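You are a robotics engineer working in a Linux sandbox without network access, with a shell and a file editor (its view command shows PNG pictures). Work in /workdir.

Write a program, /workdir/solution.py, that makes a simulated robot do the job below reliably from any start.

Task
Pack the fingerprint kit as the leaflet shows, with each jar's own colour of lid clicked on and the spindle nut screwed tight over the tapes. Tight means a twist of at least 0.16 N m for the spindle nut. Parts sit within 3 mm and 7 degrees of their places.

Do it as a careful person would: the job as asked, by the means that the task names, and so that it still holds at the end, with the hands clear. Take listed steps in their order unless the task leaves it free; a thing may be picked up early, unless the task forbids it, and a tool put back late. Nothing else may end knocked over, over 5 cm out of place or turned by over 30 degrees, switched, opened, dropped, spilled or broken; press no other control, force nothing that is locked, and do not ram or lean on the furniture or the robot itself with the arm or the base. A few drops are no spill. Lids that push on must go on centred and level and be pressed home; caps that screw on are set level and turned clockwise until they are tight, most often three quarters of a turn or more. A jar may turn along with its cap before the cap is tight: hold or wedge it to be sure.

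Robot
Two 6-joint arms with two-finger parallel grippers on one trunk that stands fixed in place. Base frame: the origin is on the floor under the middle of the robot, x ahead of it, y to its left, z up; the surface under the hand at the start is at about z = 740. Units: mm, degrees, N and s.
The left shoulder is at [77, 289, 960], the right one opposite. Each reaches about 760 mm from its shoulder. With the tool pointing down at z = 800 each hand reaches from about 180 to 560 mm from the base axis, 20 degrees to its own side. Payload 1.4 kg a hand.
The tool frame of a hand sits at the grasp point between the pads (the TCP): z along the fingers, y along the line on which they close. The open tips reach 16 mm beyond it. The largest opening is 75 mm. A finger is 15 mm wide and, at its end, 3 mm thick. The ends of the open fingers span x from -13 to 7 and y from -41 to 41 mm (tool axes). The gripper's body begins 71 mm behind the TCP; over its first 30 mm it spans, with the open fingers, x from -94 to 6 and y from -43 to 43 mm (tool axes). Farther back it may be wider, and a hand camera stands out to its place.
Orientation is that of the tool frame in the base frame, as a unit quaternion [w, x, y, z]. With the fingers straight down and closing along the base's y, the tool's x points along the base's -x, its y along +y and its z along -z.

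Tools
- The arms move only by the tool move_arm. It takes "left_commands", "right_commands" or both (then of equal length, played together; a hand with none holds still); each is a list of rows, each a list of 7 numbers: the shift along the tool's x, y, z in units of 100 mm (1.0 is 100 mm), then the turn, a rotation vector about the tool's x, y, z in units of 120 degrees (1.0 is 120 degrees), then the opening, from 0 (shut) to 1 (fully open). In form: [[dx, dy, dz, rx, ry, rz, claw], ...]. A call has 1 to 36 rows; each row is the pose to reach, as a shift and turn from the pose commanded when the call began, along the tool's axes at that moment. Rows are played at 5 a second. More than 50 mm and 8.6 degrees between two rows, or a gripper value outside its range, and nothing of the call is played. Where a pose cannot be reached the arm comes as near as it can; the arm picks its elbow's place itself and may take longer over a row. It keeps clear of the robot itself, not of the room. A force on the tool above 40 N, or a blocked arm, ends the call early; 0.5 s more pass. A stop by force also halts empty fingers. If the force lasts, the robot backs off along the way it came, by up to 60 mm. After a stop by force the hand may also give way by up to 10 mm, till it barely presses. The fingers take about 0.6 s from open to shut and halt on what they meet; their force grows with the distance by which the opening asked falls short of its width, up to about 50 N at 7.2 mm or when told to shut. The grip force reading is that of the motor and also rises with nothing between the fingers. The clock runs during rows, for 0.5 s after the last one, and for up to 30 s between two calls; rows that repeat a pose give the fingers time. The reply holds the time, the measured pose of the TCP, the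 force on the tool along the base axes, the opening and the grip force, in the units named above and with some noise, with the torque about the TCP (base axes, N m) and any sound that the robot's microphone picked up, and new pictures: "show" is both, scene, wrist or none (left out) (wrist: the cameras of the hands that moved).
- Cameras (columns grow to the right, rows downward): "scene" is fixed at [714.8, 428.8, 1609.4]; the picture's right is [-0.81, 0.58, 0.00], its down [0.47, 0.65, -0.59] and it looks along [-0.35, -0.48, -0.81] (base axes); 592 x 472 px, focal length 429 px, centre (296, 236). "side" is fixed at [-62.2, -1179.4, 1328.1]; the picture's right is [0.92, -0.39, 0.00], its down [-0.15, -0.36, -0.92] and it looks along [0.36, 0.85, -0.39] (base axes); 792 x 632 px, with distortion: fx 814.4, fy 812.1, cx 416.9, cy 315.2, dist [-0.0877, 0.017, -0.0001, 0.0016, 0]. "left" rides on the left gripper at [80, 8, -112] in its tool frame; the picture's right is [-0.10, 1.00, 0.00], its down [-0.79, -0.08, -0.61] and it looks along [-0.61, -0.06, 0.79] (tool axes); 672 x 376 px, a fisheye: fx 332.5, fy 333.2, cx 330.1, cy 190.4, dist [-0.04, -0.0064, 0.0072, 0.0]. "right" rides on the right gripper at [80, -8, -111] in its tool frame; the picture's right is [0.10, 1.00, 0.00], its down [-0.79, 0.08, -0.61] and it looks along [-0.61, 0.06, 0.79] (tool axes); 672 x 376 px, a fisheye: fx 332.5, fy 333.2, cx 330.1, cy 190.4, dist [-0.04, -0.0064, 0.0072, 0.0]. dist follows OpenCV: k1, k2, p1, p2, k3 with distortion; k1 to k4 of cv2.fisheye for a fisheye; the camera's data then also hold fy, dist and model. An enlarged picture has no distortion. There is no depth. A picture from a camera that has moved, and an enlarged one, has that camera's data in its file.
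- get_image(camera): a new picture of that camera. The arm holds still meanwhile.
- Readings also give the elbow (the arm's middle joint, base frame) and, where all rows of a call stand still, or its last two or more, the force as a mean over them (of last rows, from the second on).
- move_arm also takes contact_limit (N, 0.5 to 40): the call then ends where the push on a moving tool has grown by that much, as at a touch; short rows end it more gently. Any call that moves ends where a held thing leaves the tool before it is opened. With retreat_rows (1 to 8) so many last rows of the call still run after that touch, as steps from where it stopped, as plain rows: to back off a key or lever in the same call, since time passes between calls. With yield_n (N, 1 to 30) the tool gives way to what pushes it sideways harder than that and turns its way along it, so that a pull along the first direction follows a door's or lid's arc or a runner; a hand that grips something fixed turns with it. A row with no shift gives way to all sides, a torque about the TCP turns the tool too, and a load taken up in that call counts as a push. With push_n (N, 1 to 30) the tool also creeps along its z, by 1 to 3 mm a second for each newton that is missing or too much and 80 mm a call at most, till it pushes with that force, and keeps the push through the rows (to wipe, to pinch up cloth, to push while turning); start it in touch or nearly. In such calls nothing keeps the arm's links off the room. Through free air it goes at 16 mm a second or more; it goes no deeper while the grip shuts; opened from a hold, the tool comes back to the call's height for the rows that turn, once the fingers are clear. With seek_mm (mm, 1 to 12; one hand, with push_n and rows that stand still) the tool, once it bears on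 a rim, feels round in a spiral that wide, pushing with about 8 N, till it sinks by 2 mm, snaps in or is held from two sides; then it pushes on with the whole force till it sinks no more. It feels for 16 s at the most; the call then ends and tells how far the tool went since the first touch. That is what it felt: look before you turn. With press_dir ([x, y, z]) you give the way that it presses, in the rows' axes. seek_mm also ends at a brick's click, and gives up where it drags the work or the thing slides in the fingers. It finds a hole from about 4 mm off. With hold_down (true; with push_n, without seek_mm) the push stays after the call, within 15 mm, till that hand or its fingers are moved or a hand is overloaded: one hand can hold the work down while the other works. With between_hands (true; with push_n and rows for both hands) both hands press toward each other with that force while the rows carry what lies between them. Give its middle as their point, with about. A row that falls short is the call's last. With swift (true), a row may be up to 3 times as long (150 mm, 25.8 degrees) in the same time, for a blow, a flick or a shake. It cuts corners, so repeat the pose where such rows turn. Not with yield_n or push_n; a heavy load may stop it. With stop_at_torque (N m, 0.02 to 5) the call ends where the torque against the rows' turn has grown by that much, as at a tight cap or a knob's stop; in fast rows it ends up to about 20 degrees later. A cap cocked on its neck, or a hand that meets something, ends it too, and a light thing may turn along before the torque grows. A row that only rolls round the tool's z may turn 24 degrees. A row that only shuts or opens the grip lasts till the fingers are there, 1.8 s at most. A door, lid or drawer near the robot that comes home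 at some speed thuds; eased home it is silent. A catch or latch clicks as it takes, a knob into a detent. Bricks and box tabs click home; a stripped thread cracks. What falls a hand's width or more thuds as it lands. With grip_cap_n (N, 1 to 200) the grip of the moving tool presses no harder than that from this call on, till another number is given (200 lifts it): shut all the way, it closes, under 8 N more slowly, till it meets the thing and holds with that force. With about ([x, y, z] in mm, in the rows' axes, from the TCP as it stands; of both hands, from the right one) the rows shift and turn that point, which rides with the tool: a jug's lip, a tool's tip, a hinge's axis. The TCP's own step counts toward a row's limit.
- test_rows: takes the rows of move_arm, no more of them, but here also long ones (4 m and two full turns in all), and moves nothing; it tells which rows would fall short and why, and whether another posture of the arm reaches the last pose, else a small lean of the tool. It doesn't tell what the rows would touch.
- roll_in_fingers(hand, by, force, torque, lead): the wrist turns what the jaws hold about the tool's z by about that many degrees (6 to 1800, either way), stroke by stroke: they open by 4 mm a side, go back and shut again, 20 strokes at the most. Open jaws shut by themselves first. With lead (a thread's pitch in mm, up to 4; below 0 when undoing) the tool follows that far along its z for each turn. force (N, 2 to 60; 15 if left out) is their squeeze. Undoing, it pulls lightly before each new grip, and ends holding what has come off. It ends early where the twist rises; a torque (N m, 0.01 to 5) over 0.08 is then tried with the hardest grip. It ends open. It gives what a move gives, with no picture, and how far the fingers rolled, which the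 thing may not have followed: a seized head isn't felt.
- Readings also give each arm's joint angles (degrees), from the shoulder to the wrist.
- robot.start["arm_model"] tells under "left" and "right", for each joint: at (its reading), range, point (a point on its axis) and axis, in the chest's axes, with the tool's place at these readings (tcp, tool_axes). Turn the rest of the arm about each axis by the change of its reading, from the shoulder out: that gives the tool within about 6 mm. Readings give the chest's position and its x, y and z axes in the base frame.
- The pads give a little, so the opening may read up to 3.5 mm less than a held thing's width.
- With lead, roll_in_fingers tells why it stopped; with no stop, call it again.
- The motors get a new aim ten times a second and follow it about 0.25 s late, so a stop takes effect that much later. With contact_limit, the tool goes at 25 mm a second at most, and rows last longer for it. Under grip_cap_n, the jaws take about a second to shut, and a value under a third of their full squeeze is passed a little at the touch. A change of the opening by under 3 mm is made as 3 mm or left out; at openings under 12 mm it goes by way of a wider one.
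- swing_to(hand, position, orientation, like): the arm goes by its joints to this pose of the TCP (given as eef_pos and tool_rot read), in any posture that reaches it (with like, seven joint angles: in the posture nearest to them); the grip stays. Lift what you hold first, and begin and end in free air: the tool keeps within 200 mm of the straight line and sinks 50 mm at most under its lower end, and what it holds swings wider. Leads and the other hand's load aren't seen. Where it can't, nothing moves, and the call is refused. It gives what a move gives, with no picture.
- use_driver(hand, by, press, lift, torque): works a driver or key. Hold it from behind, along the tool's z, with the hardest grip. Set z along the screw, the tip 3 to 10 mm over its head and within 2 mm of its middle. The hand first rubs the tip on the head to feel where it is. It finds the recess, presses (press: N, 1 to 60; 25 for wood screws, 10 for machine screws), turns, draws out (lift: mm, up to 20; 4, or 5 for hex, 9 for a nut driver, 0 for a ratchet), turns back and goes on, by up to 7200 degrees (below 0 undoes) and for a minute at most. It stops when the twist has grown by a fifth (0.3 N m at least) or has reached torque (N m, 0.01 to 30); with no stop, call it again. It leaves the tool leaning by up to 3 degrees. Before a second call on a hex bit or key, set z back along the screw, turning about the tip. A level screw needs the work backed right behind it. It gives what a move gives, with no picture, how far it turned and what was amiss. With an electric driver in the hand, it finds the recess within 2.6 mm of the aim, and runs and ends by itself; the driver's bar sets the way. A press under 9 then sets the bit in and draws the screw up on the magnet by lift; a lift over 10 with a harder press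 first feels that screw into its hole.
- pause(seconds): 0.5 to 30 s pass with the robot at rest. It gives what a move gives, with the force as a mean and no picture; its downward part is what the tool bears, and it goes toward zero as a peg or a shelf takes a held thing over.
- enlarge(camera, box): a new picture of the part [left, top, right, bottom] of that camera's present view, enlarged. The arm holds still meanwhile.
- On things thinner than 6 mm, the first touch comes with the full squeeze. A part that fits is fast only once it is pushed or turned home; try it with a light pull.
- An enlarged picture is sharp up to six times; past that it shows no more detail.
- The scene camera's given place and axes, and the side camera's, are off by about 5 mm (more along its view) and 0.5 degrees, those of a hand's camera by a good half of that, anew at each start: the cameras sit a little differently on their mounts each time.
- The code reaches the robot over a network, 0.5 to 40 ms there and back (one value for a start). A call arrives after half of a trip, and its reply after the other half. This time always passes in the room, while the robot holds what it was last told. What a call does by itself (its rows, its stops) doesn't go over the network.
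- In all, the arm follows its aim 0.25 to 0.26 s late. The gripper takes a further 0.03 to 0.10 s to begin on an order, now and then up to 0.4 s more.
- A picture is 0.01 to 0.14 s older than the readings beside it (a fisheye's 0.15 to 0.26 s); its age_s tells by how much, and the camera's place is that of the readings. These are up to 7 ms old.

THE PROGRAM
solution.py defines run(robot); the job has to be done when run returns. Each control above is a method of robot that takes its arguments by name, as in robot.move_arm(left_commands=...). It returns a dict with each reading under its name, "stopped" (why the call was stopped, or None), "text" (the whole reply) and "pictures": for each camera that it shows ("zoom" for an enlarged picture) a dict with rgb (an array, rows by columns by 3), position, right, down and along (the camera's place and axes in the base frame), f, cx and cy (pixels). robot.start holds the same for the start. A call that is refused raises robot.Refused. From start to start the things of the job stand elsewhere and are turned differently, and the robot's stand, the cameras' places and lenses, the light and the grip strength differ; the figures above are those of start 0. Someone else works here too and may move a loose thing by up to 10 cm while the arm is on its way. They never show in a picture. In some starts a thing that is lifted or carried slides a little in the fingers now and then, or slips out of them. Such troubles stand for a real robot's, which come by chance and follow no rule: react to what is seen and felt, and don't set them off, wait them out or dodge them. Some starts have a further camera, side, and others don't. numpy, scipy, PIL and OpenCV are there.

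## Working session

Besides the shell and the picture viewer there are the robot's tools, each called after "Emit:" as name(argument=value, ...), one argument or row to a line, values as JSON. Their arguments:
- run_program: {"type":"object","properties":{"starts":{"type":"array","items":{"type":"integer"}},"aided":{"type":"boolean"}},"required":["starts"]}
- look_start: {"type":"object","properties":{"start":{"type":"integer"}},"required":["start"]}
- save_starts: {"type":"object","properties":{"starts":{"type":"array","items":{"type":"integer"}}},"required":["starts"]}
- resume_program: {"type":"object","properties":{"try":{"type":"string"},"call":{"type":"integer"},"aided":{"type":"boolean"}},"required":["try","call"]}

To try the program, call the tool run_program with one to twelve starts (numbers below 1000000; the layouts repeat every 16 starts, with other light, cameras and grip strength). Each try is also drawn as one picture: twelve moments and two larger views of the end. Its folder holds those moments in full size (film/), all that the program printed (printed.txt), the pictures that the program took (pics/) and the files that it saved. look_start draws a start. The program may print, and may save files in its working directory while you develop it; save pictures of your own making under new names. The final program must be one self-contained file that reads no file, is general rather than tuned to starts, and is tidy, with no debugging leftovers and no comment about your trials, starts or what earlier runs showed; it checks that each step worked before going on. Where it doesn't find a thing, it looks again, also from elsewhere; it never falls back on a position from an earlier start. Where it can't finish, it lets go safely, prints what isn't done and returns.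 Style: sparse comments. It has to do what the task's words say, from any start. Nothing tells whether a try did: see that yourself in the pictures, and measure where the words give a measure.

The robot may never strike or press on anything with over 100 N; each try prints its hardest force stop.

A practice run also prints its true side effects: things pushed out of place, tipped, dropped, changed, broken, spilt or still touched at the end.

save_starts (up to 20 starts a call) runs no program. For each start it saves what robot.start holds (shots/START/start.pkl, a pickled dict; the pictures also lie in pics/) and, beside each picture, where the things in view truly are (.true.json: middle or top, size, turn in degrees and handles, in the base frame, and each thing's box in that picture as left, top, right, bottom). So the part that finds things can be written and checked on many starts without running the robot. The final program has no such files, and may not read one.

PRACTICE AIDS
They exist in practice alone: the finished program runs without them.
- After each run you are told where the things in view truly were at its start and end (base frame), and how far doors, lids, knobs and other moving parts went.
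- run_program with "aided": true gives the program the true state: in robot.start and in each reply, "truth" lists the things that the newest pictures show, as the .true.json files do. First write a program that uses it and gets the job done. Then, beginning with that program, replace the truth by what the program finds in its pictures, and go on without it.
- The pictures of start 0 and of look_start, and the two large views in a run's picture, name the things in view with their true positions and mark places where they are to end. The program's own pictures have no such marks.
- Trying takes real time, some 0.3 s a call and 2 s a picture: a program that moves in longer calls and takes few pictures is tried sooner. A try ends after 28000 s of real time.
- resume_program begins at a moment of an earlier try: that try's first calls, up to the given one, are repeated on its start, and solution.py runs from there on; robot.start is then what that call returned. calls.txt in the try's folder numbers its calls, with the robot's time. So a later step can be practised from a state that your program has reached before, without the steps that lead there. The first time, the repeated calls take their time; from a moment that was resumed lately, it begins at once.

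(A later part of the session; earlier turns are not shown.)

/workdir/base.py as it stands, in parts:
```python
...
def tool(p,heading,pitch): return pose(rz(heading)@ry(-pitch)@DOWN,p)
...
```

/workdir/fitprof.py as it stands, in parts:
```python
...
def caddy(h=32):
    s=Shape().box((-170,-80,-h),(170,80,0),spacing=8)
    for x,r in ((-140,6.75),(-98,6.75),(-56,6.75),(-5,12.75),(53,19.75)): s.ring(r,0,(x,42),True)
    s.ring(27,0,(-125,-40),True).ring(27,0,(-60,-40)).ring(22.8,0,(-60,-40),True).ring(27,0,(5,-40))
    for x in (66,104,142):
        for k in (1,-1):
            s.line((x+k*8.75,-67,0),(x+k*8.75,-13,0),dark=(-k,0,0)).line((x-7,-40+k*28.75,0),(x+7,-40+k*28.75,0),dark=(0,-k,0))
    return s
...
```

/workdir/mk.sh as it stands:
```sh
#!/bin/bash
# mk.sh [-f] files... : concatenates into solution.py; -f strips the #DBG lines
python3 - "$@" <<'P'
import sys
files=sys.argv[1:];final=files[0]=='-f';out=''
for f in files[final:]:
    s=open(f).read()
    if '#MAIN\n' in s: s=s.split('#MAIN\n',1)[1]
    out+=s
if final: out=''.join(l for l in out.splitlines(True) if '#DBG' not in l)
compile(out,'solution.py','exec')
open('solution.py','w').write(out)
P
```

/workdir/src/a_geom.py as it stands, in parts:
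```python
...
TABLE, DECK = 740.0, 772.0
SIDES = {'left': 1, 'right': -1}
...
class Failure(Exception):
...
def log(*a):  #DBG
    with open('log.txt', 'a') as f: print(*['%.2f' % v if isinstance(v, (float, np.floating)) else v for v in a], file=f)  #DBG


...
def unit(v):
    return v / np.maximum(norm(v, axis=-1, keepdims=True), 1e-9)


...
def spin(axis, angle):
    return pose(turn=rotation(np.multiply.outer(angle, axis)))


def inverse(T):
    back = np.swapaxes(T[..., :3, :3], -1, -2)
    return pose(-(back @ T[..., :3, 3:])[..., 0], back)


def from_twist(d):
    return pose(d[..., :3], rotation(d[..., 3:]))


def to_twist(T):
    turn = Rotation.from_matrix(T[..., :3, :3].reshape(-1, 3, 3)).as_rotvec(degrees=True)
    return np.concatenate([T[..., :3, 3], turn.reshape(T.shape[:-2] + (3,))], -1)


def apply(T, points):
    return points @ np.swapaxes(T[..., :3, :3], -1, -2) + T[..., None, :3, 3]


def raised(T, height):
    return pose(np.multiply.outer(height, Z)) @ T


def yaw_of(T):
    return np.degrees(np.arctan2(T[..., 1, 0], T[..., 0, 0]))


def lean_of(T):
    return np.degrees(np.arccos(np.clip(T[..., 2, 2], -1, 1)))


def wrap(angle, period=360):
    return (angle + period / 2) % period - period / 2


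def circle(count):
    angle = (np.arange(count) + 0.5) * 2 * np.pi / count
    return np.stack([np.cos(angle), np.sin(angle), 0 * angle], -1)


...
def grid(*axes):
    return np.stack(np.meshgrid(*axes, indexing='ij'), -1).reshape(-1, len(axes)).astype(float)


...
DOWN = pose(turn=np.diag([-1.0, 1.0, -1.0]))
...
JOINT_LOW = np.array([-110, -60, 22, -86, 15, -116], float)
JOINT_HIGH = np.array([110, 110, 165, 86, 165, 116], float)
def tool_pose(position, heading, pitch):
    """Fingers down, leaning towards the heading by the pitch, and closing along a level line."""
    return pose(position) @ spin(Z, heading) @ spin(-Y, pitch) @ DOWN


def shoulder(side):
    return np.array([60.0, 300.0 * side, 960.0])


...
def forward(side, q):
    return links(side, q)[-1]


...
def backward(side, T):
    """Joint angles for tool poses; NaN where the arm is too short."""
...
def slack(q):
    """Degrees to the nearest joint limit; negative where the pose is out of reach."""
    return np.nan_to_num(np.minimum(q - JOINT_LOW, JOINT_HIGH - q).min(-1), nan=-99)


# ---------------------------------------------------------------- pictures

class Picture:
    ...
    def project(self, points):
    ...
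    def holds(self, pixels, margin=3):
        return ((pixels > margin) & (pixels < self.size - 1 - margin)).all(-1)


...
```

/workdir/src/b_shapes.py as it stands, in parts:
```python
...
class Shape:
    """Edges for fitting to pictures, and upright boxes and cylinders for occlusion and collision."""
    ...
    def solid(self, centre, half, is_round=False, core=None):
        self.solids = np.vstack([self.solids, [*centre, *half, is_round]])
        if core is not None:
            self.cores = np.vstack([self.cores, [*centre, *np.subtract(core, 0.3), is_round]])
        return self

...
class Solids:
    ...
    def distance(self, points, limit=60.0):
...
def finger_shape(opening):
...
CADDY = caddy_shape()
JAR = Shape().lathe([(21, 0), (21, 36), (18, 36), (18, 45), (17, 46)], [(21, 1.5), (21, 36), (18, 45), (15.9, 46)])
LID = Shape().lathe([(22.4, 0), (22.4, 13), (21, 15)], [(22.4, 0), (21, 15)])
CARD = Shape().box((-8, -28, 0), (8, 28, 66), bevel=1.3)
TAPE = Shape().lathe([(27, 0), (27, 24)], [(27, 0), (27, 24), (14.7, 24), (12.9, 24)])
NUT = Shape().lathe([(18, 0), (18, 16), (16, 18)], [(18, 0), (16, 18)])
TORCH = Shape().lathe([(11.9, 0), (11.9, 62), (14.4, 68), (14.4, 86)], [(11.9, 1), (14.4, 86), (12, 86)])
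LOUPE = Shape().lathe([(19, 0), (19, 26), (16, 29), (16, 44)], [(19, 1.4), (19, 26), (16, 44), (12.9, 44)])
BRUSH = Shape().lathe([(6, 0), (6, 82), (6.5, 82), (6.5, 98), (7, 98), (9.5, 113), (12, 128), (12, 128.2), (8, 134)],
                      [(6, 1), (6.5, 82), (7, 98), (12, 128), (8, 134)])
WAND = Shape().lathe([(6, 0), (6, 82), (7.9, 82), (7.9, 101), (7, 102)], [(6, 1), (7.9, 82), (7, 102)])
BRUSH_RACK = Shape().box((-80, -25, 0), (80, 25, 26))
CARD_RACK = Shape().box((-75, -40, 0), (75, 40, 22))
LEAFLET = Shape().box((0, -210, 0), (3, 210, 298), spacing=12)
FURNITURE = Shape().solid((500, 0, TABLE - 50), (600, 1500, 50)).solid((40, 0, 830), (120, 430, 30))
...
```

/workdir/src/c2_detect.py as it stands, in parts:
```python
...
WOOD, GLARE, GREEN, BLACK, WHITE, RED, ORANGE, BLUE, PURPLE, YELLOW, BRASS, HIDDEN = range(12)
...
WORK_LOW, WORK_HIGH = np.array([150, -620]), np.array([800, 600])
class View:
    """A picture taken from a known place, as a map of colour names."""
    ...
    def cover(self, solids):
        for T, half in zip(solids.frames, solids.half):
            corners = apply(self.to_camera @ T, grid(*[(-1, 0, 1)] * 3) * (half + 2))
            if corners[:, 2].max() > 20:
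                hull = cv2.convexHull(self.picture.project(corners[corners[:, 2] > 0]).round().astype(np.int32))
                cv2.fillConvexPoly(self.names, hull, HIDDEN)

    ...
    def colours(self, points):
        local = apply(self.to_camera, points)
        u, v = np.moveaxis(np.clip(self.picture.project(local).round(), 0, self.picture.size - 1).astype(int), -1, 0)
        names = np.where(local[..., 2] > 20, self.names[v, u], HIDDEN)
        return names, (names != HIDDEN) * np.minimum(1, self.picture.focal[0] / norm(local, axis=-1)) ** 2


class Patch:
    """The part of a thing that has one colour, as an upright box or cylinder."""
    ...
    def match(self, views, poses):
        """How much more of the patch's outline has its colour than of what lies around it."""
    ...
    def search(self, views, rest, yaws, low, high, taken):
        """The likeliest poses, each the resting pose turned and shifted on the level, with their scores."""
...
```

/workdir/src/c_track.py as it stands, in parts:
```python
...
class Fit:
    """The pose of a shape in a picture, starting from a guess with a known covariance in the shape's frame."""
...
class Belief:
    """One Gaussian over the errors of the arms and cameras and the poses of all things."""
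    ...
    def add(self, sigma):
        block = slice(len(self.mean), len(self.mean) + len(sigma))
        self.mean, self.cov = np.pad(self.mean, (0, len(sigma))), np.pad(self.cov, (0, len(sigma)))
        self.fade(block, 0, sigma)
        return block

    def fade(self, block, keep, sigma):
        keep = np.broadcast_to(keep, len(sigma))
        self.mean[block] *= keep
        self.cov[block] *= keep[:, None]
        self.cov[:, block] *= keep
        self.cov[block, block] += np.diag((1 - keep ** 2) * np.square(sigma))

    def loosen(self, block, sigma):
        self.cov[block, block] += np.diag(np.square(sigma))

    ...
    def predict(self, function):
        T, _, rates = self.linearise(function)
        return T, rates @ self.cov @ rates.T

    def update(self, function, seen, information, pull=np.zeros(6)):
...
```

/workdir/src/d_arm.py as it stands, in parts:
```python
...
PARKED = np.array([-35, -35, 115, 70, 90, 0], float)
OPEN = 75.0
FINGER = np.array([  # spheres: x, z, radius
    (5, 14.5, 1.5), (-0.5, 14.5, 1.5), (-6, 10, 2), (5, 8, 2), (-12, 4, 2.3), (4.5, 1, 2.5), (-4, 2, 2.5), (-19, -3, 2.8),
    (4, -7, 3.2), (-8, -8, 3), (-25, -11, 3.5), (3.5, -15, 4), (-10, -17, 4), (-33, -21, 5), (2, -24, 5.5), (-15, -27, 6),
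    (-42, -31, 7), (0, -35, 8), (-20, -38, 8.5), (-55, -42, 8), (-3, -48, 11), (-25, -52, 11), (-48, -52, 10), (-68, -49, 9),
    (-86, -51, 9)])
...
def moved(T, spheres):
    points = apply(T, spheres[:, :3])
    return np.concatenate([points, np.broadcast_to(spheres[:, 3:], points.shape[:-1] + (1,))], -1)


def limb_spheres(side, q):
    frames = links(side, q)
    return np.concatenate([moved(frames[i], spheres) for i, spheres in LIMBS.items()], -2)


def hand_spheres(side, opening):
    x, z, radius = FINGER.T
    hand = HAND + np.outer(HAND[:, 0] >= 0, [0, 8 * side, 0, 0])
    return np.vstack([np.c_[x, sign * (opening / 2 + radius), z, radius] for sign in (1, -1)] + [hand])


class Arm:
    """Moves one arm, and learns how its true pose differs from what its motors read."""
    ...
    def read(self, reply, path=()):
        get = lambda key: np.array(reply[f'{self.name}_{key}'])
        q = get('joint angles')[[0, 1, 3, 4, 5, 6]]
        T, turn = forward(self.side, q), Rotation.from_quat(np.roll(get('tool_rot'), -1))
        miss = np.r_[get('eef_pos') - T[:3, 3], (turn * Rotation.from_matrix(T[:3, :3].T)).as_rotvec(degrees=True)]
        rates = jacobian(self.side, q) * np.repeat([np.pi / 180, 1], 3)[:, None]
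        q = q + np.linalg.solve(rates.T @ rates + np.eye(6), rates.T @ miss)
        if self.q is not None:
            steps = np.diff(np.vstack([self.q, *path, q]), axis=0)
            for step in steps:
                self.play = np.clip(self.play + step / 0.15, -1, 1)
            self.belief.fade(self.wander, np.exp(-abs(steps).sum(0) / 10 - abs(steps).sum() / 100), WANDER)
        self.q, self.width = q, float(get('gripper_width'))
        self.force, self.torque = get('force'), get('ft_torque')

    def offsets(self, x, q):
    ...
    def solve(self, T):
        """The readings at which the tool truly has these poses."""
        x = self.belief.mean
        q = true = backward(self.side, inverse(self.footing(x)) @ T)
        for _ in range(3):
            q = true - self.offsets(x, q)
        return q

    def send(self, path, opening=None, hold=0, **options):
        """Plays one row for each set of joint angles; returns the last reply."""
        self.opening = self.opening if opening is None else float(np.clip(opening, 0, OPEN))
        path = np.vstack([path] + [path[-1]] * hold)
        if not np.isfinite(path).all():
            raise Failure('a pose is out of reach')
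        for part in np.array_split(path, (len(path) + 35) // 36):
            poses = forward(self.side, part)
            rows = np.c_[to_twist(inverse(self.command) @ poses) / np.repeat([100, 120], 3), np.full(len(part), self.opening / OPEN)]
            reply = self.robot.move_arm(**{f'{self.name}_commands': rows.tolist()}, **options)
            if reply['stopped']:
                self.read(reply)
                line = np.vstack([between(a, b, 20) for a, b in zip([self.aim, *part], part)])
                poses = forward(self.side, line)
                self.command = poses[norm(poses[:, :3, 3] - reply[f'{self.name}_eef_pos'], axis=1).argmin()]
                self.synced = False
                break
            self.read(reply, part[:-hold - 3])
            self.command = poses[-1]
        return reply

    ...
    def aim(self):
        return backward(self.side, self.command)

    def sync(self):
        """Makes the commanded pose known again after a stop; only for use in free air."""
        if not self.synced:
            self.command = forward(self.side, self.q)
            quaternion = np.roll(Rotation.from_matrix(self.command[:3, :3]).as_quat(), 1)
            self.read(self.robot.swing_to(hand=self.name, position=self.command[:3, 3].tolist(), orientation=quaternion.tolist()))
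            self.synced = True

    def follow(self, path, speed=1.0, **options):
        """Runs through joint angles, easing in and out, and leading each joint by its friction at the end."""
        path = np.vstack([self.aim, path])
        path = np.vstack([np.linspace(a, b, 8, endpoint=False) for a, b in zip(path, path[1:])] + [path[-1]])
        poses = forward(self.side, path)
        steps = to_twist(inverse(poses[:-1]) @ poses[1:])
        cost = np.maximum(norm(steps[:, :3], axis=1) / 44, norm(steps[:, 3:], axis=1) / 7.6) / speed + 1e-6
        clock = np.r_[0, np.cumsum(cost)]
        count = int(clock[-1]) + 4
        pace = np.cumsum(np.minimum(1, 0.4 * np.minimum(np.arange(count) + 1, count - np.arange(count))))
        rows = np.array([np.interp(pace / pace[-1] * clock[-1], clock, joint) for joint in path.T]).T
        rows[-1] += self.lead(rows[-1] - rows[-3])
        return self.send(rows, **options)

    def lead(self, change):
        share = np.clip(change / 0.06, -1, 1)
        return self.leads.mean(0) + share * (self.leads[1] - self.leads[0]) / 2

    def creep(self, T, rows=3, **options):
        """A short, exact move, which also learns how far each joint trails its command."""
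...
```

```bash
cd /workdir && python3 - <<'E'
s=open('src/d_arm.py').read()
a=s.index('    def follow');b=s.index('    def lead')
s=s[:a]+'''    def follow(self, *legs, speed=1.0, **options):
        """Runs through legs of joint angles, easing in and out, and leading each joint by its friction at the end."""
        rows = self.aim[None]
        for leg in legs:
            path = np.vstack([rows[-1], leg])
            if not np.isfinite(path).all():
                raise Failure('a pose is out of reach')
            path = np.vstack([np.linspace(a, b, 8, endpoint=False) for a, b in zip(path, path[1:])] + [path[-1]])
            poses = forward(self.side, path)
            steps = to_twist(inverse(poses[:-1]) @ poses[1:])
            clock = np.r_[0, np.cumsum(np.maximum(norm(steps[:, :3], axis=1) / 44, norm(steps[:, 3:], axis=1) / 7.2) / speed + 1e-6)]
            count = int(clock[-1]) + 3
            pace = np.cumsum(np.minimum(1, 0.4 * np.minimum(np.arange(count) + 1, count - np.arange(count))))
            rows = np.vstack([rows, np.array([np.interp(pace / pace[-1] * clock[-1], clock, joint) for joint in path.T]).T])
        rows[-1] += self.lead(rows[-1] - rows[-3])
        return self.send(rows[1:], **options)

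    def slide(self, T, speed=0.3, **options):
        """A straight move of the tool."""
        start = self.pose
        steps = np.outer(np.linspace(0.2, 1, 5), to_twist(inverse(start) @ T))
        return self.follow(self.solve(start @ from_twist(steps)), speed=speed, **options)

'''+s[b:]
s+='''
    def miss(self, T, point):
        return norm(apply(self.pose, point[None]) - apply(T, point[None]))

    def settle(self, T, point=np.zeros(3), tolerance=0.5):
        for _ in range(3):
            if self.miss(T, point) > tolerance:
                self.creep(T)
                log('    creep', (apply(self.pose, point[None]) - apply(T, point[None]))[0], to_twist(inverse(T) @ self.pose)[3:], self.solve(T) - self.q)  #DBG

    def grip(self, opening, force=200):
        """Opens or shuts the fingers where the tool stands."""
        return self.send(self.aim[None], opening, hold=2, grip_cap_n=force)
'''
s=s.replace('''            if reply['stopped']:
                self.read(reply)
''','''            if reply['stopped'] or 'ound' in reply['text']: log('    REPLY', reply['stopped'], reply['text'][:200].replace('\\n', ' | '))  #DBG
            if reply['stopped']:
                self.read(reply)
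''')
s=s.replace("self.force, self.torque = get('force'), get('ft_torque')","self.force, self.torque = get('force'), get('ft_torque')\n        self.clock = reply['clock']  #DBG")
open('src/d_arm.py','w').write(s)
E
cat > src/e_world.py <<'E'
from d_arm import *
#MAIN


# ---------------------------------------------------------------- the kit

Grip = namedtuple('Grip', 'width tips heading')  # height of the fingertips over the foot; heading None: any
Kind = namedtuple('Kind', 'shape patch foot entry grips')  # foot: its height at the start; entry: the way into its seat
DEPTH = 22
JARS = Kind(JAR, ((20.5, 20.5), 0, 44), 0, DEPTH, [Grip(42, 25, None)])
LIDS = Kind(LID, ((22.4, 22.4), 0, 15), 0, 10, [Grip(44.8, 2.5, None)])
CARDS = Kind(CARD, ((8, 28), 14, 66, False), 8, DEPTH, [Grip(16, 42, 90), Grip(56, 44, 0)])
TAPES = Kind(TAPE, ((27, 27), 0, 24), 0, 52, [Grip(54, 5, None)])
NUTS = Kind(NUT, ((18, 18), 0, 18), 0, 16, [Grip(36, 4, None)])
TORCHES = Kind(TORCH, ((12.5, 12.5), 0, 84), 0, DEPTH, [Grip(28.8, 64, None)])
LOUPES = Kind(LOUPE, ((19, 19), 0, 40), 0, DEPTH, [Grip(32, 29, None)])
BRUSHES = Kind(BRUSH, ((6, 6), 20, 82), 6, DEPTH, [Grip(24, 112, None)])
WANDS = Kind(WAND, ((8, 8), 82, 102), 6, DEPTH, [Grip(15.8, 80, None)])
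KIT = [  # in the leaflet's order: name, kind, colour, place of the foot on the caddy, what it rests on
    ('black jar', JARS, BLACK, (-125, -40, -DEPTH), None),
    ('white jar', JARS, WHITE, (-60, -40, -DEPTH), None),
    ('red jar', JARS, RED, (5, -40, -DEPTH), None),
    ('black lid', LIDS, BLACK, (-125, -40, 36 - DEPTH), 'black jar'),
    ('white lid', LIDS, WHITE, (-60, -40, 36 - DEPTH), 'white jar'),
    ('red lid', LIDS, RED, (5, -40, 36 - DEPTH), 'red jar'),
    ('white cards', CARDS, WHITE, (66, -40, -DEPTH), None),
    ('black cards', CARDS, BLACK, (104, -40, -DEPTH), None),
    ('ink box', CARDS, BLUE, (142, -40, -DEPTH), None),
    ('lower tape', TAPES, YELLOW, (125, 42, 0), None),
    ('upper tape', TAPES._replace(entry=28), YELLOW, (125, 42, 24), 'lower tape'),
    ('spindle nut', NUTS, BLACK, (125, 42, 48), 'upper tape'),
    ('torch', TORCHES, PURPLE, (-5, 42, -DEPTH), None),
    ('loupe', LOUPES, BRASS, (53, 42, -DEPTH), None),
    ('outer brush', BRUSHES, ORANGE, (-140, 42, -DEPTH), None),
    ('inner brush', BRUSHES, ORANGE, (-98, 42, -DEPTH), None),
    ('wand', WANDS, BLACK, (-56, 42, -DEPTH), None)]


class Thing:
    def __init__(self, belief, name, shape, patch=None):
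        self.belief, self.name, self.shape, self.patch = belief, name, shape, patch
        self.block = belief.add(np.ones(6))
        self.base = self.pivot = self.parent = None

    def put(self, T, sigma, parent=None):
        """The uncertainty is in the parent's axes, about the thing's foot or, in a hand, about the TCP."""
        local = T if parent is None else inverse(parent.pose) @ T
        self.pivot = pose() if isinstance(parent, Arm) else pose(local[:3, 3])
        self.base, self.parent = inverse(self.pivot) @ local, parent
        self.belief.fade(self.block, 0, sigma)

    def local(self, x):
        return self.pivot @ from_twist(x[..., self.block]) @ self.base

    def locate(self, x):
        return self.local(x) if self.parent is None else self.parent.locate(x) @ self.local(x)

    @property
    def pose(self):
        return self.locate(self.belief.mean)

    @property
    def known(self):
        return self.base is not None


class Part(Thing):
    def __init__(self, belief, name, kind, colour, seat, support):
        super().__init__(belief, name, kind.shape, Patch(colour, *kind.patch))
        self.kind, self.seat, self.support = kind, pose(seat), support
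        self.is_round, self.done = kind.grips[0].heading is None, False

    def stand(self, T, spread):
        lean = 1.0 if self.kind.foot else 0.05
        self.put(T, [spread, spread, 0.1 + lean / 3, lean, lean, 0.01 if self.is_round else spread])


class FixedCamera:
    def __init__(self, belief, name, picture):
        self.name, self.picture = name, picture
        self.block = belief.add([7, 7, 7, 0.5, 0.5, 0.5])

    def camera(self, x, picture):
        place = picture.nominal[:3, 3]
        return pose(place) @ from_twist(x[..., self.block]) @ pose(-place) @ picture.nominal


class World:
    """What is known of the things on the table, kept up to date from the cameras."""

    def __init__(self, robot):
        self.robot, self.belief = robot, Belief()
        self.arms = [Arm(robot, self.belief, name) for name in SIDES]
        pictures = robot.start['pictures']
        self.cameras = [FixedCamera(self.belief, name, Picture(pictures[name])) for name in ('scene', 'side') if name in pictures]
        self.caddy = Thing(self.belief, 'caddy', CADDY, Patch(GREEN, (170, 80), TABLE - DECK, 0, False))
        self.leaflet = Thing(self.belief, 'leaflet', LEAFLET, Patch(WHITE, (1.5, 210), 0, 298, False))
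        self.racks = [Thing(self.belief, 'brush rack', BRUSH_RACK), Thing(self.belief, 'card rack', CARD_RACK)]
        self.parts = {row[0]: Part(self.belief, *row) for row in KIT}

    def things(self, *left_out):
        things = [self.caddy, *self.parts.values(), *self.racks, self.leaflet]
        return [thing for thing in things if thing.known and thing not in left_out]

    def robot_solids(self, source):
        return [group for arm in self.arms for group in arm.solids(whole=arm is not source)]

    def view(self, source, picture):
        return View(picture, source.camera(self.belief.mean, picture), Solids(self.robot_solids(source)))

    def fit(self, source, picture, thing, blinds):
        relative = lambda x: inverse(source.camera(x, picture)) @ thing.locate(x)
        to_camera = inverse(source.camera(self.belief.mean, picture))
        groups = blinds + [(other.pose, other.shape.cores) for other in self.things(thing)]
        fit = Fit(picture, thing.shape, *self.belief.predict(relative), Solids([(to_camera @ T, rows) for T, rows in groups]))
        fit.good = fit.share > 0.55 and fit.count >= (60 if thing is self.caddy else 20) and fit.surprise < 6
        log('     ', source.name, thing.name, 'ok' if fit.good else 'NO', 'share', fit.share, 'n', fit.count, 'shown', fit.shown, 'sur', fit.surprise, to_twist(inverse(fit.guess) @ fit.pose)) if fit.count else 0  #DBG
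        self.draw(picture, fit)  #DBG
        return fit, relative

    def observe(self, source, picture, things):
        """Fits each thing to the picture, and learns from those that match."""
        blinds, fits = self.robot_solids(source), {}
        for thing in things:
            fit, relative = self.fit(source, picture, thing, blinds)
            if fit.good:
                self.belief.update(relative, fit.pose, fit.information, fit.pull)
            fits[thing] = fit
        self.save(source, picture)  #DBG
        return fits

    def draw(self, picture, fit):  #DBG
        if not hasattr(picture, 'drawn'): picture.drawn = cv2.resize((255 * (picture.rgb[:, :, ::-1] / 255) ** 0.7).astype(np.uint8), None, fx=1.5, fy=1.5, interpolation=cv2.INTER_CUBIC)  #DBG
        if fit.count:  #DBG
            for (u, v), hit in zip(picture.project(apply(fit.pose, fit.rows[:, 0])) * 1.5 + 0.25, fit.hits): cv2.circle(picture.drawn, (int(u * 4), int(v * 4)), 3, ((0, 255, 0) if fit.good else (255, 255, 0)) if hit else (0, 0, 255), -1, cv2.LINE_AA, 2)  #DBG
    def save(self, source, picture):  #DBG
        self.shots = getattr(self, 'shots', 0) + 1  #DBG
        log('   shot', self.shots, 't', max(float(a.clock) for a in self.arms))  #DBG
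        if hasattr(picture, 'drawn'): cv2.imwrite('s%03d.jpg' % self.shots, picture.drawn, [cv2.IMWRITE_JPEG_QUALITY, 85])  #DBG

    def near(self, point, radius):
        things = sorted(self.things(self.caddy, self.leaflet), key=lambda thing: norm(thing.pose[:2, 3] - point[:2]))
        return [self.caddy] * self.caddy.known + [thing for thing in things if norm(thing.pose[:2, 3] - point[:2]) < radius]

    def snap(self, source):
        return Picture(self.robot.get_image(camera=source.name)['pictures'][source.name])

    def zoom(self, source, point, size):
        """An enlarged picture, so many mm wide, around a point; None if the camera doesn't show it."""
        place = source.camera(self.belief.mean, source.picture)
        local = apply(inverse(place), point[None])
        centre = source.picture.project(local)[0]
        if local[0, 2] < 20 or not source.picture.holds(centre):
            return None
        half = np.minimum(max(size * source.picture.focal[0] / norm(local), source.picture.size[0] / 6), source.picture.size) / 2
        centre = np.clip(centre, half, source.picture.size - half)
        box = [int(value) for value in (*(centre - half), *(centre + half))]
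        return Picture(self.robot.enlarge(camera=source.name, box=box)['pictures']['zoom'])

    def look(self, arm, radius=150):
        """What the hand's camera shows near the tool."""
        picture = self.snap(arm)
        things = self.near(arm.pose[:3, 3], radius)
        return self.observe(arm, picture, things), picture

    def watch(self, point, size):
        """What the fixed cameras show near a point."""
        shots = [(camera, self.zoom(camera, point, size)) for camera in self.cameras]
        return [(camera, picture, self.observe(camera, picture, self.near(point, size * 0.6))) for camera, picture in shots if picture]

    def check_mount(self, arm, picture):
        relative = lambda x: inverse(arm.camera(x, picture)) @ arm.locate(x)
        fit = Fit(picture, finger_shape(arm.width), *self.belief.predict(relative), Solids([]))
        if fit.share > 0.6:
            self.belief.update(relative, fit.pose, 0.3 * fit.information, 0.3 * fit.pull)
E
cat > src/f_survey.py <<'E'
from e_world import *
#MAIN


# ---------------------------------------------------------------- the survey

LOOKOUTS = [((250, 330, 965), 0, 0), ((290, 130, 965), -20, 0), ((330, 30, 940), -45, 30), ((370, 90, 935), -110, -15),
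            ((430, 170, 945), 60, 0), ((480, 320, 945), 0, 8), ((420, 450, 945), -75, 0), ((280, 480, 965), 10, 0)]
WHOLE = (WORK_LOW, WORK_HIGH)


def around(point, radius):
    return np.maximum(point[:2] - radius, WORK_LOW), np.minimum(point[:2] + radius, WORK_HIGH)


class Surveyor(World):
    def park(self, arm):
        arm.sync()
        if abs(arm.q - PARKED).max() > 5:
            arm.follow([PARKED], hold=1)

    def tour(self, arm):
        for position, heading, pitch in LOOKOUTS:
            q = arm.solve(tool_pose(np.multiply(position, [1, arm.side, 1]), heading * arm.side, pitch))
            if np.isfinite(q).all():
                arm.follow([np.clip(q, JOINT_LOW, JOINT_HIGH)], hold=2, opening=OPEN)
                yield self.snap(arm)
        self.park(arm)

    def fixed_shots(self):
        shots = [(camera, self.snap(camera)) for camera in self.cameras]
        shots += [(camera, self.zoom(camera, np.array([450, 280 * side, 760]), 700)) for camera in self.cameras for side in (1, -1)]
        return [(camera, picture) for camera, picture in shots if picture]

    def find_caddy(self, shots):
        views = [self.view(*shot) for shot in shots]
        guesses = self.caddy.patch.search(views, pose(DECK * Z), range(0, 180, 12), *WHOLE, Solids([]))
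        best, sigma = (0, None), [14, 14, 0.01, 0.01, 0.01, 5]
        for T in [T @ spin(Z, flip) for _, T in guesses for flip in (0, 180)]:
            for source, picture in shots:
                self.caddy.put(T, sigma)
                fit, relative = self.fit(source, picture, self.caddy, self.robot_solids(source))
                if fit.good and fit.count * fit.share ** 2 > best[0]:
                    best = fit.count * fit.share ** 2, T, source, picture
        self.caddy.base = None
        if best[0] > 120:
            self.caddy.put(best[1], sigma)
            self.observe(*best[2:], [self.caddy])
        return self.caddy.known

    def survey(self):
        """Looks the table over with all cameras, which also calibrates them, and finds what isn't known yet."""
        for arm in self.arms:
            self.park(arm)
        shots = self.fixed_shots()
        if not (self.caddy.known or self.find_caddy(shots)):
            for arm in self.arms:
                any(self.find_caddy([(arm, picture)]) for picture in self.tour(arm) if not self.caddy.known)
                self.park(arm)
        if not self.caddy.known:
            raise Failure('the caddy is not to be seen')
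        views = []
        for source, picture in shots:
            self.observe(source, picture, [self.caddy])
            views.append(self.view(source, picture))
        for arm in self.arms:
            for picture in self.tour(arm):
                self.check_mount(arm, picture)
                self.observe(arm, picture, self.things(self.leaflet))
                views.append(self.view(arm, picture))
        self.find_all(views)
        for source, picture in shots:
            self.observe(source, picture, self.things())

    def taken(self, *left_out):
        return Solids([(thing.pose, thing.shape.solids) for thing in self.things(*self.racks, *left_out)])

    def find_all(self, views):
        if not self.leaflet.known:
            rest = pose(TABLE * Z) @ spin(Y, 30)
            score, T = self.leaflet.patch.search(views, rest, range(-30, 31, 6), (550, -300), (950, 300), Solids([]))[0]
            log('leaflet', score, T[:3, 3], yaw_of(T))  #DBG
            self.leaflet.put(T, [12, 12, 1, 0.3, 1, 3])
        for view in views:
            view.cover(Solids([(self.leaflet.pose, LEAFLET.solids)]))
        spots = grid(range(220, 700, 30), range(-450, 451, 30), [TABLE])
        names, weights = np.moveaxis([view.colours(spots[:, None] + 45 * circle(8)) for view in views], 1, 0)
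        self.tabletop = spots[((weights * (names <= GLARE)).sum(0) > 0.5 * weights.sum(0)).all(1)]
        missing = [part for part in self.parts.values() if not part.known]
        self.find(views, [part for part in missing if part.kind is not WANDS and (part.kind is not CARDS or part.patch.colour == BLUE)])
        for rack, kinds in zip(self.racks, ((BRUSHES, WANDS), (CARDS,))):
            members = [part for part in self.parts.values() if part.kind in kinds and not part.done]
            feet = [part.pose[:3, 3] for part in members if part.known]
            self.find(views, [part for part in members if not part.known], around(np.mean(feet, 0), 130) if feet else WHOLE)
            feet = np.array([part.pose[:2, 3] for part in members if part.known])
            if not rack.known and len(feet) == 3:
                along = np.linalg.svd(feet - feet.mean(0))[2][0]
                rack.put(pose([*feet.mean(0), TABLE]) @ spin(Z, np.degrees(np.arctan2(*along[::-1]))), [3, 3, 0.1, 0.05, 0.05, 3])

    def find(self, views, parts, region=WHOLE, least=0.22):
        """Gives the best matches to their parts first, so that things of one colour aren't mixed up."""
        taken = self.taken(*parts)
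        found = {part: part.patch.search(views, pose((TABLE + part.kind.foot) * Z), [0] if part.is_round else range(0, 180, 20), *region, taken)
                 for part in parts}
        ranking = sorted(((score, part, T) for part in parts for score, T in found[part]), key=lambda item: -item[0])
        placed = {}
        for score, part, T in ranking:
            if score > least and part not in placed and all(norm(T[:2, 3] - other[:2, 3]) > 30 for other in placed.values()):
                placed[part] = T
                part.stand(T, 3)
                log('found', part.name, score, T[:2, 3], yaw_of(T))  #DBG
        return placed
E
cat > src/g_plan.py <<'E'
from f_survey import *
#MAIN


# ---------------------------------------------------------------- planning

PITCHES = np.arange(-30, 61, 5.0)
PAD = np.array([1.0, 0, 6])
SPARE = 12
Plan = namedtuple('Plan', 'cost arm grip grasp spot')


def grasps(grip):
    """Tool poses in a part's frame, by pitch and heading."""
    headings = np.arange(0, 360, 12.0) if grip.heading is None else grip.heading + np.array([0.0, 180])
    turns = tool_pose(np.zeros(3), headings, PITCHES[:, None]) @ pose(-PAD)
    tips = moved(turns, np.insert(FINGER[:2], 1, 0, axis=1))
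    return raised(turns, grip.tips - (tips[..., 2] - tips[..., 3]).min(-1))


def hover_height(part, grip):
    return part.shape.spheres[:, 2].max() - grip.tips + 30


def heading_of(T):
    return np.degrees(np.arctan2(-T[0, 1], T[1, 1]))


def arc(side, start, end):
    """Tool poses that swing about the shoulder and keep what is held upright."""
    ends, leans = [], []
    for T in (start, end):
        x, y, _ = T[:3, 3] - shoulder(side)
        swing = np.degrees(np.arctan2(y, x))
        ends.append([swing, np.hypot(x, y), T[2, 3], swing + wrap(heading_of(T) - swing)])
        leans.append(spin(Z, -heading_of(T)) @ pose(turn=T[:3, :3]))
    share = np.linspace(0, 1, 16)
    swing, radius, height, heading = np.linspace(*ends, len(share)).T
    position = shoulder(side) * [1, 1, 0] + np.c_[radius * np.cos(np.radians(swing)), radius * np.sin(np.radians(swing)), height]
    return pose(position) @ spin(Z, heading) @ leans[0] @ from_twist(np.outer(share, to_twist(inverse(leans[0]) @ leans[1])))


class Planner(Surveyor):
    def obstacles(self, arm, *left_out):
        other = next(other for other in self.arms if other is not arm)
        hand = moved(forward(other.side, PARKED), hand_spheres(other.side, OPEN))
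        low, high = hand[:, :3].min(0) - 20, hand[:, :3].max(0) + 20
        groups = [(pose(), FURNITURE.solids), (pose(), Shape().solid((low + high) / 2, (high - low) / 2).solids)]
        return groups + [(thing.pose, thing.shape.solids) for thing in self.things(*left_out)]

    def gaps(self, arm, poses, spheres, obstacles):
        """How far the spheres that ride on the tool, and those of the limbs, are from the obstacles."""
        spheres = np.concatenate([moved(poses, spheres), limb_spheres(arm.side, backward(arm.side, poses))], -2)
        return obstacles.distance(spheres[..., :3], 80) - spheres[..., 3], norm(spheres[..., :3] - poses[..., None, :3, 3], axis=-1)

    def rate(self, arm, poses, opening, lift, groups):
        """The cost of lowering the hand to each of these poses; infinite where it can't be done."""
        flat = poses.reshape(-1, 4, 4)
        q, cost = arm.solve(flat), np.full(len(flat), np.inf)
        usable = (slack(q) > 2) & (slack(arm.solve(raised(flat, lift))) > 0)
        q, stack = q[usable], raised(flat[usable][:, None], np.linspace(0, lift, 4))
        if usable.any():
            gaps, far = self.gaps(arm, stack, hand_spheres(arm.side, opening), Solids(groups))
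            room = (gaps / (1.5 + 0.04 * far)).min(1)
            strain = (np.maximum(50 - q[:, 2], 0) / 12) ** 2 + (np.maximum(10 - slack(q), 0) / 4) ** 2 + ((q[:, 4] - 90) / 25) ** 2
            strain += (q[:, 5] / 120) ** 2 + (lean_of(flat[usable] @ DOWN) / 30) ** 2
            cost[usable] = np.where(room.min(1) > 0.4, strain + (np.maximum(2.5 - room, 0) ** 2).sum(1), np.inf)
        return cost.reshape(poses.shape[:-2])

    def rate_grasps(self, part, T, lift):
        """For each arm and grip, the costs of taking or leaving the part at this pose, by pitch and heading."""
        return {(arm, grip): self.rate(arm, T @ grasps(grip), grip.width + SPARE, max(lift, hover_height(part, grip)),
                                       self.obstacles(arm, part) + [(T, part.shape.solids)])
                for arm in self.arms for grip in part.kind.grips}

    def plan(self, part):
        """The best way to take a part to its seat, or else to a free spot from which it can be taken there."""
        def join(first, second, extra=0, spot=None):
            totals = {key: first[key] + second[key].min(1, keepdims=True) + extra for key in first}
            arm, grip = key = min(totals, key=lambda key: totals[key].min())
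            return Plan(totals[key].min(), arm, grip, grasps(grip).reshape(-1, 4, 4)[totals[key].argmin()], spot)

        source = self.rate_grasps(part, part.pose, 0)
        seat = self.rate_grasps(part, self.caddy.pose @ part.seat, part.kind.entry + 25)
        best = join(source, seat)
        log('direct', best.cost)  #DBG
        if best.cost > 20 and part.kind not in (BRUSHES, WANDS):
            for spot in self.free_spots(part):
                relay = self.rate_grasps(part, spot, 0)
                best = min(best, join(source, relay, join(relay, seat).cost + 8, spot), key=lambda plan: plan.cost)
        if not np.isfinite(best.cost):
            raise Failure('no grip reaches it')
        log('plan', part.name, best.cost, best.arm.name, best.grip, 'pitch', np.degrees(np.arcsin(-best.grasp[2, 0])), 'heading', heading_of(part.pose @ best.grasp), 'spot', None if best.spot is None else best.spot[:2, 3], 'q', best.arm.solve(part.pose @ best.grasp))  #DBG
        return best

    def free_spots(self, part):
        solids = Solids([(pose(), FURNITURE.solids[1:])] + [(thing.pose, thing.shape.solids) for thing in self.things(part)])
        room = solids.distance(self.tabletop + 20 * Z, 100)
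        reach = np.max([norm(self.tabletop[:, :2] - shoulder(side)[:2], axis=1) for side in (1, -1)], 0)
        merit, spots = np.where(room > 50, room - np.maximum(reach, 450) / 3, -np.inf), []
        while len(spots) < 8 and np.isfinite(merit).any():
            spots.append(self.tabletop[merit.argmax()])
            merit[norm(self.tabletop - spots[-1], axis=1) < 70] = -np.inf
        return pose(np.reshape(spots, (-1, 3)))

    def travel(self, arm, goal, opening=None):
        """Takes the tool up, across and down to a pose, clear of everything."""
        arm.sync()
        start, load = arm.pose, arm.load
        spheres = hand_spheres(arm.side, max(arm.width, opening or 0))
        if load:
            spheres = np.vstack([spheres, moved(load.local(self.belief.mean), load.shape.spheres)])
        obstacles, best = Solids(self.obstacles(arm, load)), (-np.inf, None)
        lowest = min(start[2, 3], goal[2, 3])
        for height, radius in grid(np.arange(lowest, 1120, 25), (800, 540, 440, 360)):
            tops = []
            for T in (start, goal):
                out = (T[:3, 3] - shoulder(arm.side)) * [1, 1, 0]
                tops.append(pose(max(height - T[2, 3], 0) * Z - unit(out) * max(norm(out) - radius, 0)) @ T)
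            legs = [arc(arm.side, a, b) for a, b in zip([start, *tops], [*tops, goal])]
            paths = [arm.solve(leg[1:]) for leg in legs]
            if slack(np.vstack(paths)).min() > min(0, slack(arm.q)) - 1:
                gaps = self.gaps(arm, np.array(legs), spheres, obstacles)[0].min(-1)
                wanted = np.minimum(20, np.array([gaps[0, 0], gaps[2, -1]]) - 2)
                shortfall = min(gaps[0].min() - wanted[0], gaps[1].min() - 20, gaps[2].min() - wanted[1])
                if shortfall > best[0]:
                    best = shortfall, [path for path, leg in zip(paths, legs) if norm(leg[0] - leg[-1]) > 0.01]
                if shortfall >= 0:
                    break
        log('  travel', arm.name, goal[:3, 3], 'via', height, radius, 'short', best[0])  #DBG
        if best[0] < -12:
            raise Failure('the way there is blocked')
        if arm.follow(*best[1], opening=opening, hold=2, speed=0.8 if load else 1)['stopped']:
            raise Failure('the arm was stopped on its way')

    def park(self, arm):
        arm.sync()
        if self.leaflet.known and arm.pose[2, 3] < 925:
            self.travel(arm, arm.locate(self.belief.mean, PARKED))
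        super().park(arm)
E
cat > src/h_job.py <<'E'
from g_plan import *
#MAIN


# ---------------------------------------------------------------- the job

GRIP_FORCE = 18
SLIP = np.array([1.5, 0.2, 1.5, 0.4, 2.5, 0.4])
SEATED = [0.7, 0.7, 2.5, 1.5, 1.5, 1.0]


class Packer(Planner):
    def take(self, part, plan):
        arm, grip = plan.arm, plan.grip
        target = lambda height: raised(part.pose @ plan.grasp, height)
        for other in self.arms:
            if other is not arm:
                self.park(other)
        lift = hover_height(part, grip)
        self.travel(arm, target(lift), min(OPEN, grip.width + SPARE))
        for height in (lift - 22, 4):
            if not self.look(arm)[0][part].good:
                raise Failure('it is not where it was seen')
            arm.slide(target(height), hold=2)
        self.look(arm, 30)
        arm.settle(target(0))
        arm.grip(0, GRIP_FORCE)
        log('  gripped', arm.width, 'off', to_twist(inverse(target(0)) @ arm.pose))  #DBG
        if abs(arm.width - grip.width) > 5:
            raise Failure('the fingers closed on something else')
        part.put(part.pose, SLIP + [0, 1, 0, 0.5, 0, 0.5], arm)
        arm.load = part
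        arm.slide(raised(arm.pose, 45), hold=2)
        self.look(arm)
        log('  in hand', to_twist(plan.grasp @ part.local(self.belief.mean)), arm.width)  #DBG

    def holding(self, arm, T):
        """The tool pose that puts the held part at this pose."""
        return T @ inverse(arm.load.local(self.belief.mean))

    def bring(self, arm, part, seat, entry):
        """Carries the part to just over its seat; returns the tool's pose by the height over the seat."""
        turns = spin(Z, np.arange(0, 360, 6.0 if part.is_round else 180))
        costs = self.rate(arm, self.holding(arm, seat() @ turns), arm.width + SPARE, entry + 25, self.obstacles(arm, part))
        if not np.isfinite(costs.min()):
            raise Failure('its place is out of reach')
        turn = turns[costs.argmin()]
        target = lambda height: self.holding(arm, raised(seat() @ turn, height))
        log('  bring', costs.min(), heading_of(target(0)), arm.solve(target(0)))  #DBG
        self.travel(arm, target(entry + 25 + (12 if part.kind.shape is TAPE else 0)))
        self.belief.loosen(part.block, SLIP)
        self.look(arm, 100)
        arm.slide(target(entry + 5), hold=2)
        for _ in range(3):
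            self.look(arm, 100)
            foot = part.local(self.belief.mean)[:3, 3]
            spread = np.sqrt(np.diag(self.belief.predict(lambda x: inverse(self.caddy.locate(x)) @ part.locate(x))[1]))
            log('  align', to_twist(inverse(seat() @ turn) @ part.pose), '+-', spread)  #DBG
            if norm(spread[:2]) > 0.5:
                self.watch(part.pose[:3, 3] + 25 * Z, 220)
                log('  watched', to_twist(inverse(seat() @ turn) @ part.pose))  #DBG
            if arm.miss(target(entry + 3), foot) < 0.8:
                break
            arm.settle(target(entry + 3), foot)
            arm.send(arm.aim[None])
        return target

    def release(self, arm, plan, parent):
        part = arm.load
        arm.grip(min(OPEN, arm.width + SPARE))
        arm.load = None
        part.put(part.pose, SEATED, parent)
        arm.slide(raised(arm.pose, hover_height(part, plan.grip)), hold=2)
        self.look(arm, 100)

    def set_down(self, part, plan):
        arm = plan.arm
        target = self.bring(arm, part, lambda: plan.spot, 0)
        arm.creep(target(-1))
        self.release(arm, plan, None)
        part.stand(pose([*part.pose[:2, 3], TABLE]) @ spin(Z, yaw_of(part.pose)), 1.5)

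    def insert(self, part, plan):
        arm, entry = plan.arm, part.kind.entry
        seat = lambda: self.caddy.pose @ part.seat
        target = self.bring(arm, part, seat, entry)
        for height in (entry - 6, -1.5):
            reply = arm.creep(target(height), rows=int(norm(arm.pose[:3, 3] - target(height)[:3, 3]) / 3) + 3, hold=2)
            before = (inverse(seat()) @ part.pose)[:3, 3]
            self.belief.loosen(part.block, SLIP)
            self.look(arm, 50)
            log('  lowered', height, before, (inverse(seat()) @ part.pose)[:3, 3], lean_of(part.pose), 'force', arm.force, reply['stopped'])  #DBG
        if part.kind is LIDS:
            reply = arm.send(arm.aim[None], hold=9, push_n=25, press_dir=(-arm.command[2, :3]).tolist())
            log(reply['text'])  #DBG
            arm.synced = False
            self.look(arm, 50)
            log('  pressed', (inverse(seat()) @ part.pose)[:3, 3], lean_of(part.pose))  #DBG
            arm.sync()
        self.release(arm, plan, self.caddy)
        log('  seated', to_twist(inverse(seat()) @ part.pose)[:3], lean_of(part.pose))  #DBG
        part.done = True

    def pack(self, part):
        for _ in range(2):
            plan = self.plan(part)
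            self.take(part, plan)
            if plan.spot is None:
                return self.insert(part, plan)
            self.set_down(part, plan)
E
cat > exp.py <<'E'
from h_job import *
#MAIN
def run(robot):
    w=Packer(robot);w.survey()
    for part in w.parts.values():
        if part.name=='spindle nut': continue
        log('=====',part.name,time.process_time())
        try: w.pack(part)
        except Failure as e:
            log('FAIL',e);print('FAIL',part.name,e)
            for a in w.arms:
                if a.load: return
                a.sync();a.grip(OPEN if a.width<5 else a.opening);a.slide(raised(a.pose,40))
    for a in w.arms: w.park(a)
E
python3 - <<'E'
import sys;sys.path.insert(0,'/workdir/src')
from h_job import *
T=forward(1,PARKED);print(T, heading_of(T))
print(grasps(LIDS.grips[0])[[6,16],0])
E
./mk.sh src/[a-h]*.py exp.py
```

```text
[[  -0.71   -0.57    0.41  208.66]
 [  -0.5     0.82    0.29  404.09]
 [  -0.5     0.     -0.87 1047.78]
 [   0.      0.      0.      1.  ]] 35.0
[[[-1.    0.    0.    1.  ]
  [ 0.    1.    0.    0.  ]
  [ 0.    0.   -1.   18.5 ]
  [ 0.    0.    0.    1.  ]]

 [[-0.64  0.    0.77 -3.95]
  [ 0.    1.    0.    0.  ]
  [-0.77  0.   -0.64 17.15]
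  [ 0.    0.    0.    1.  ]]]
```

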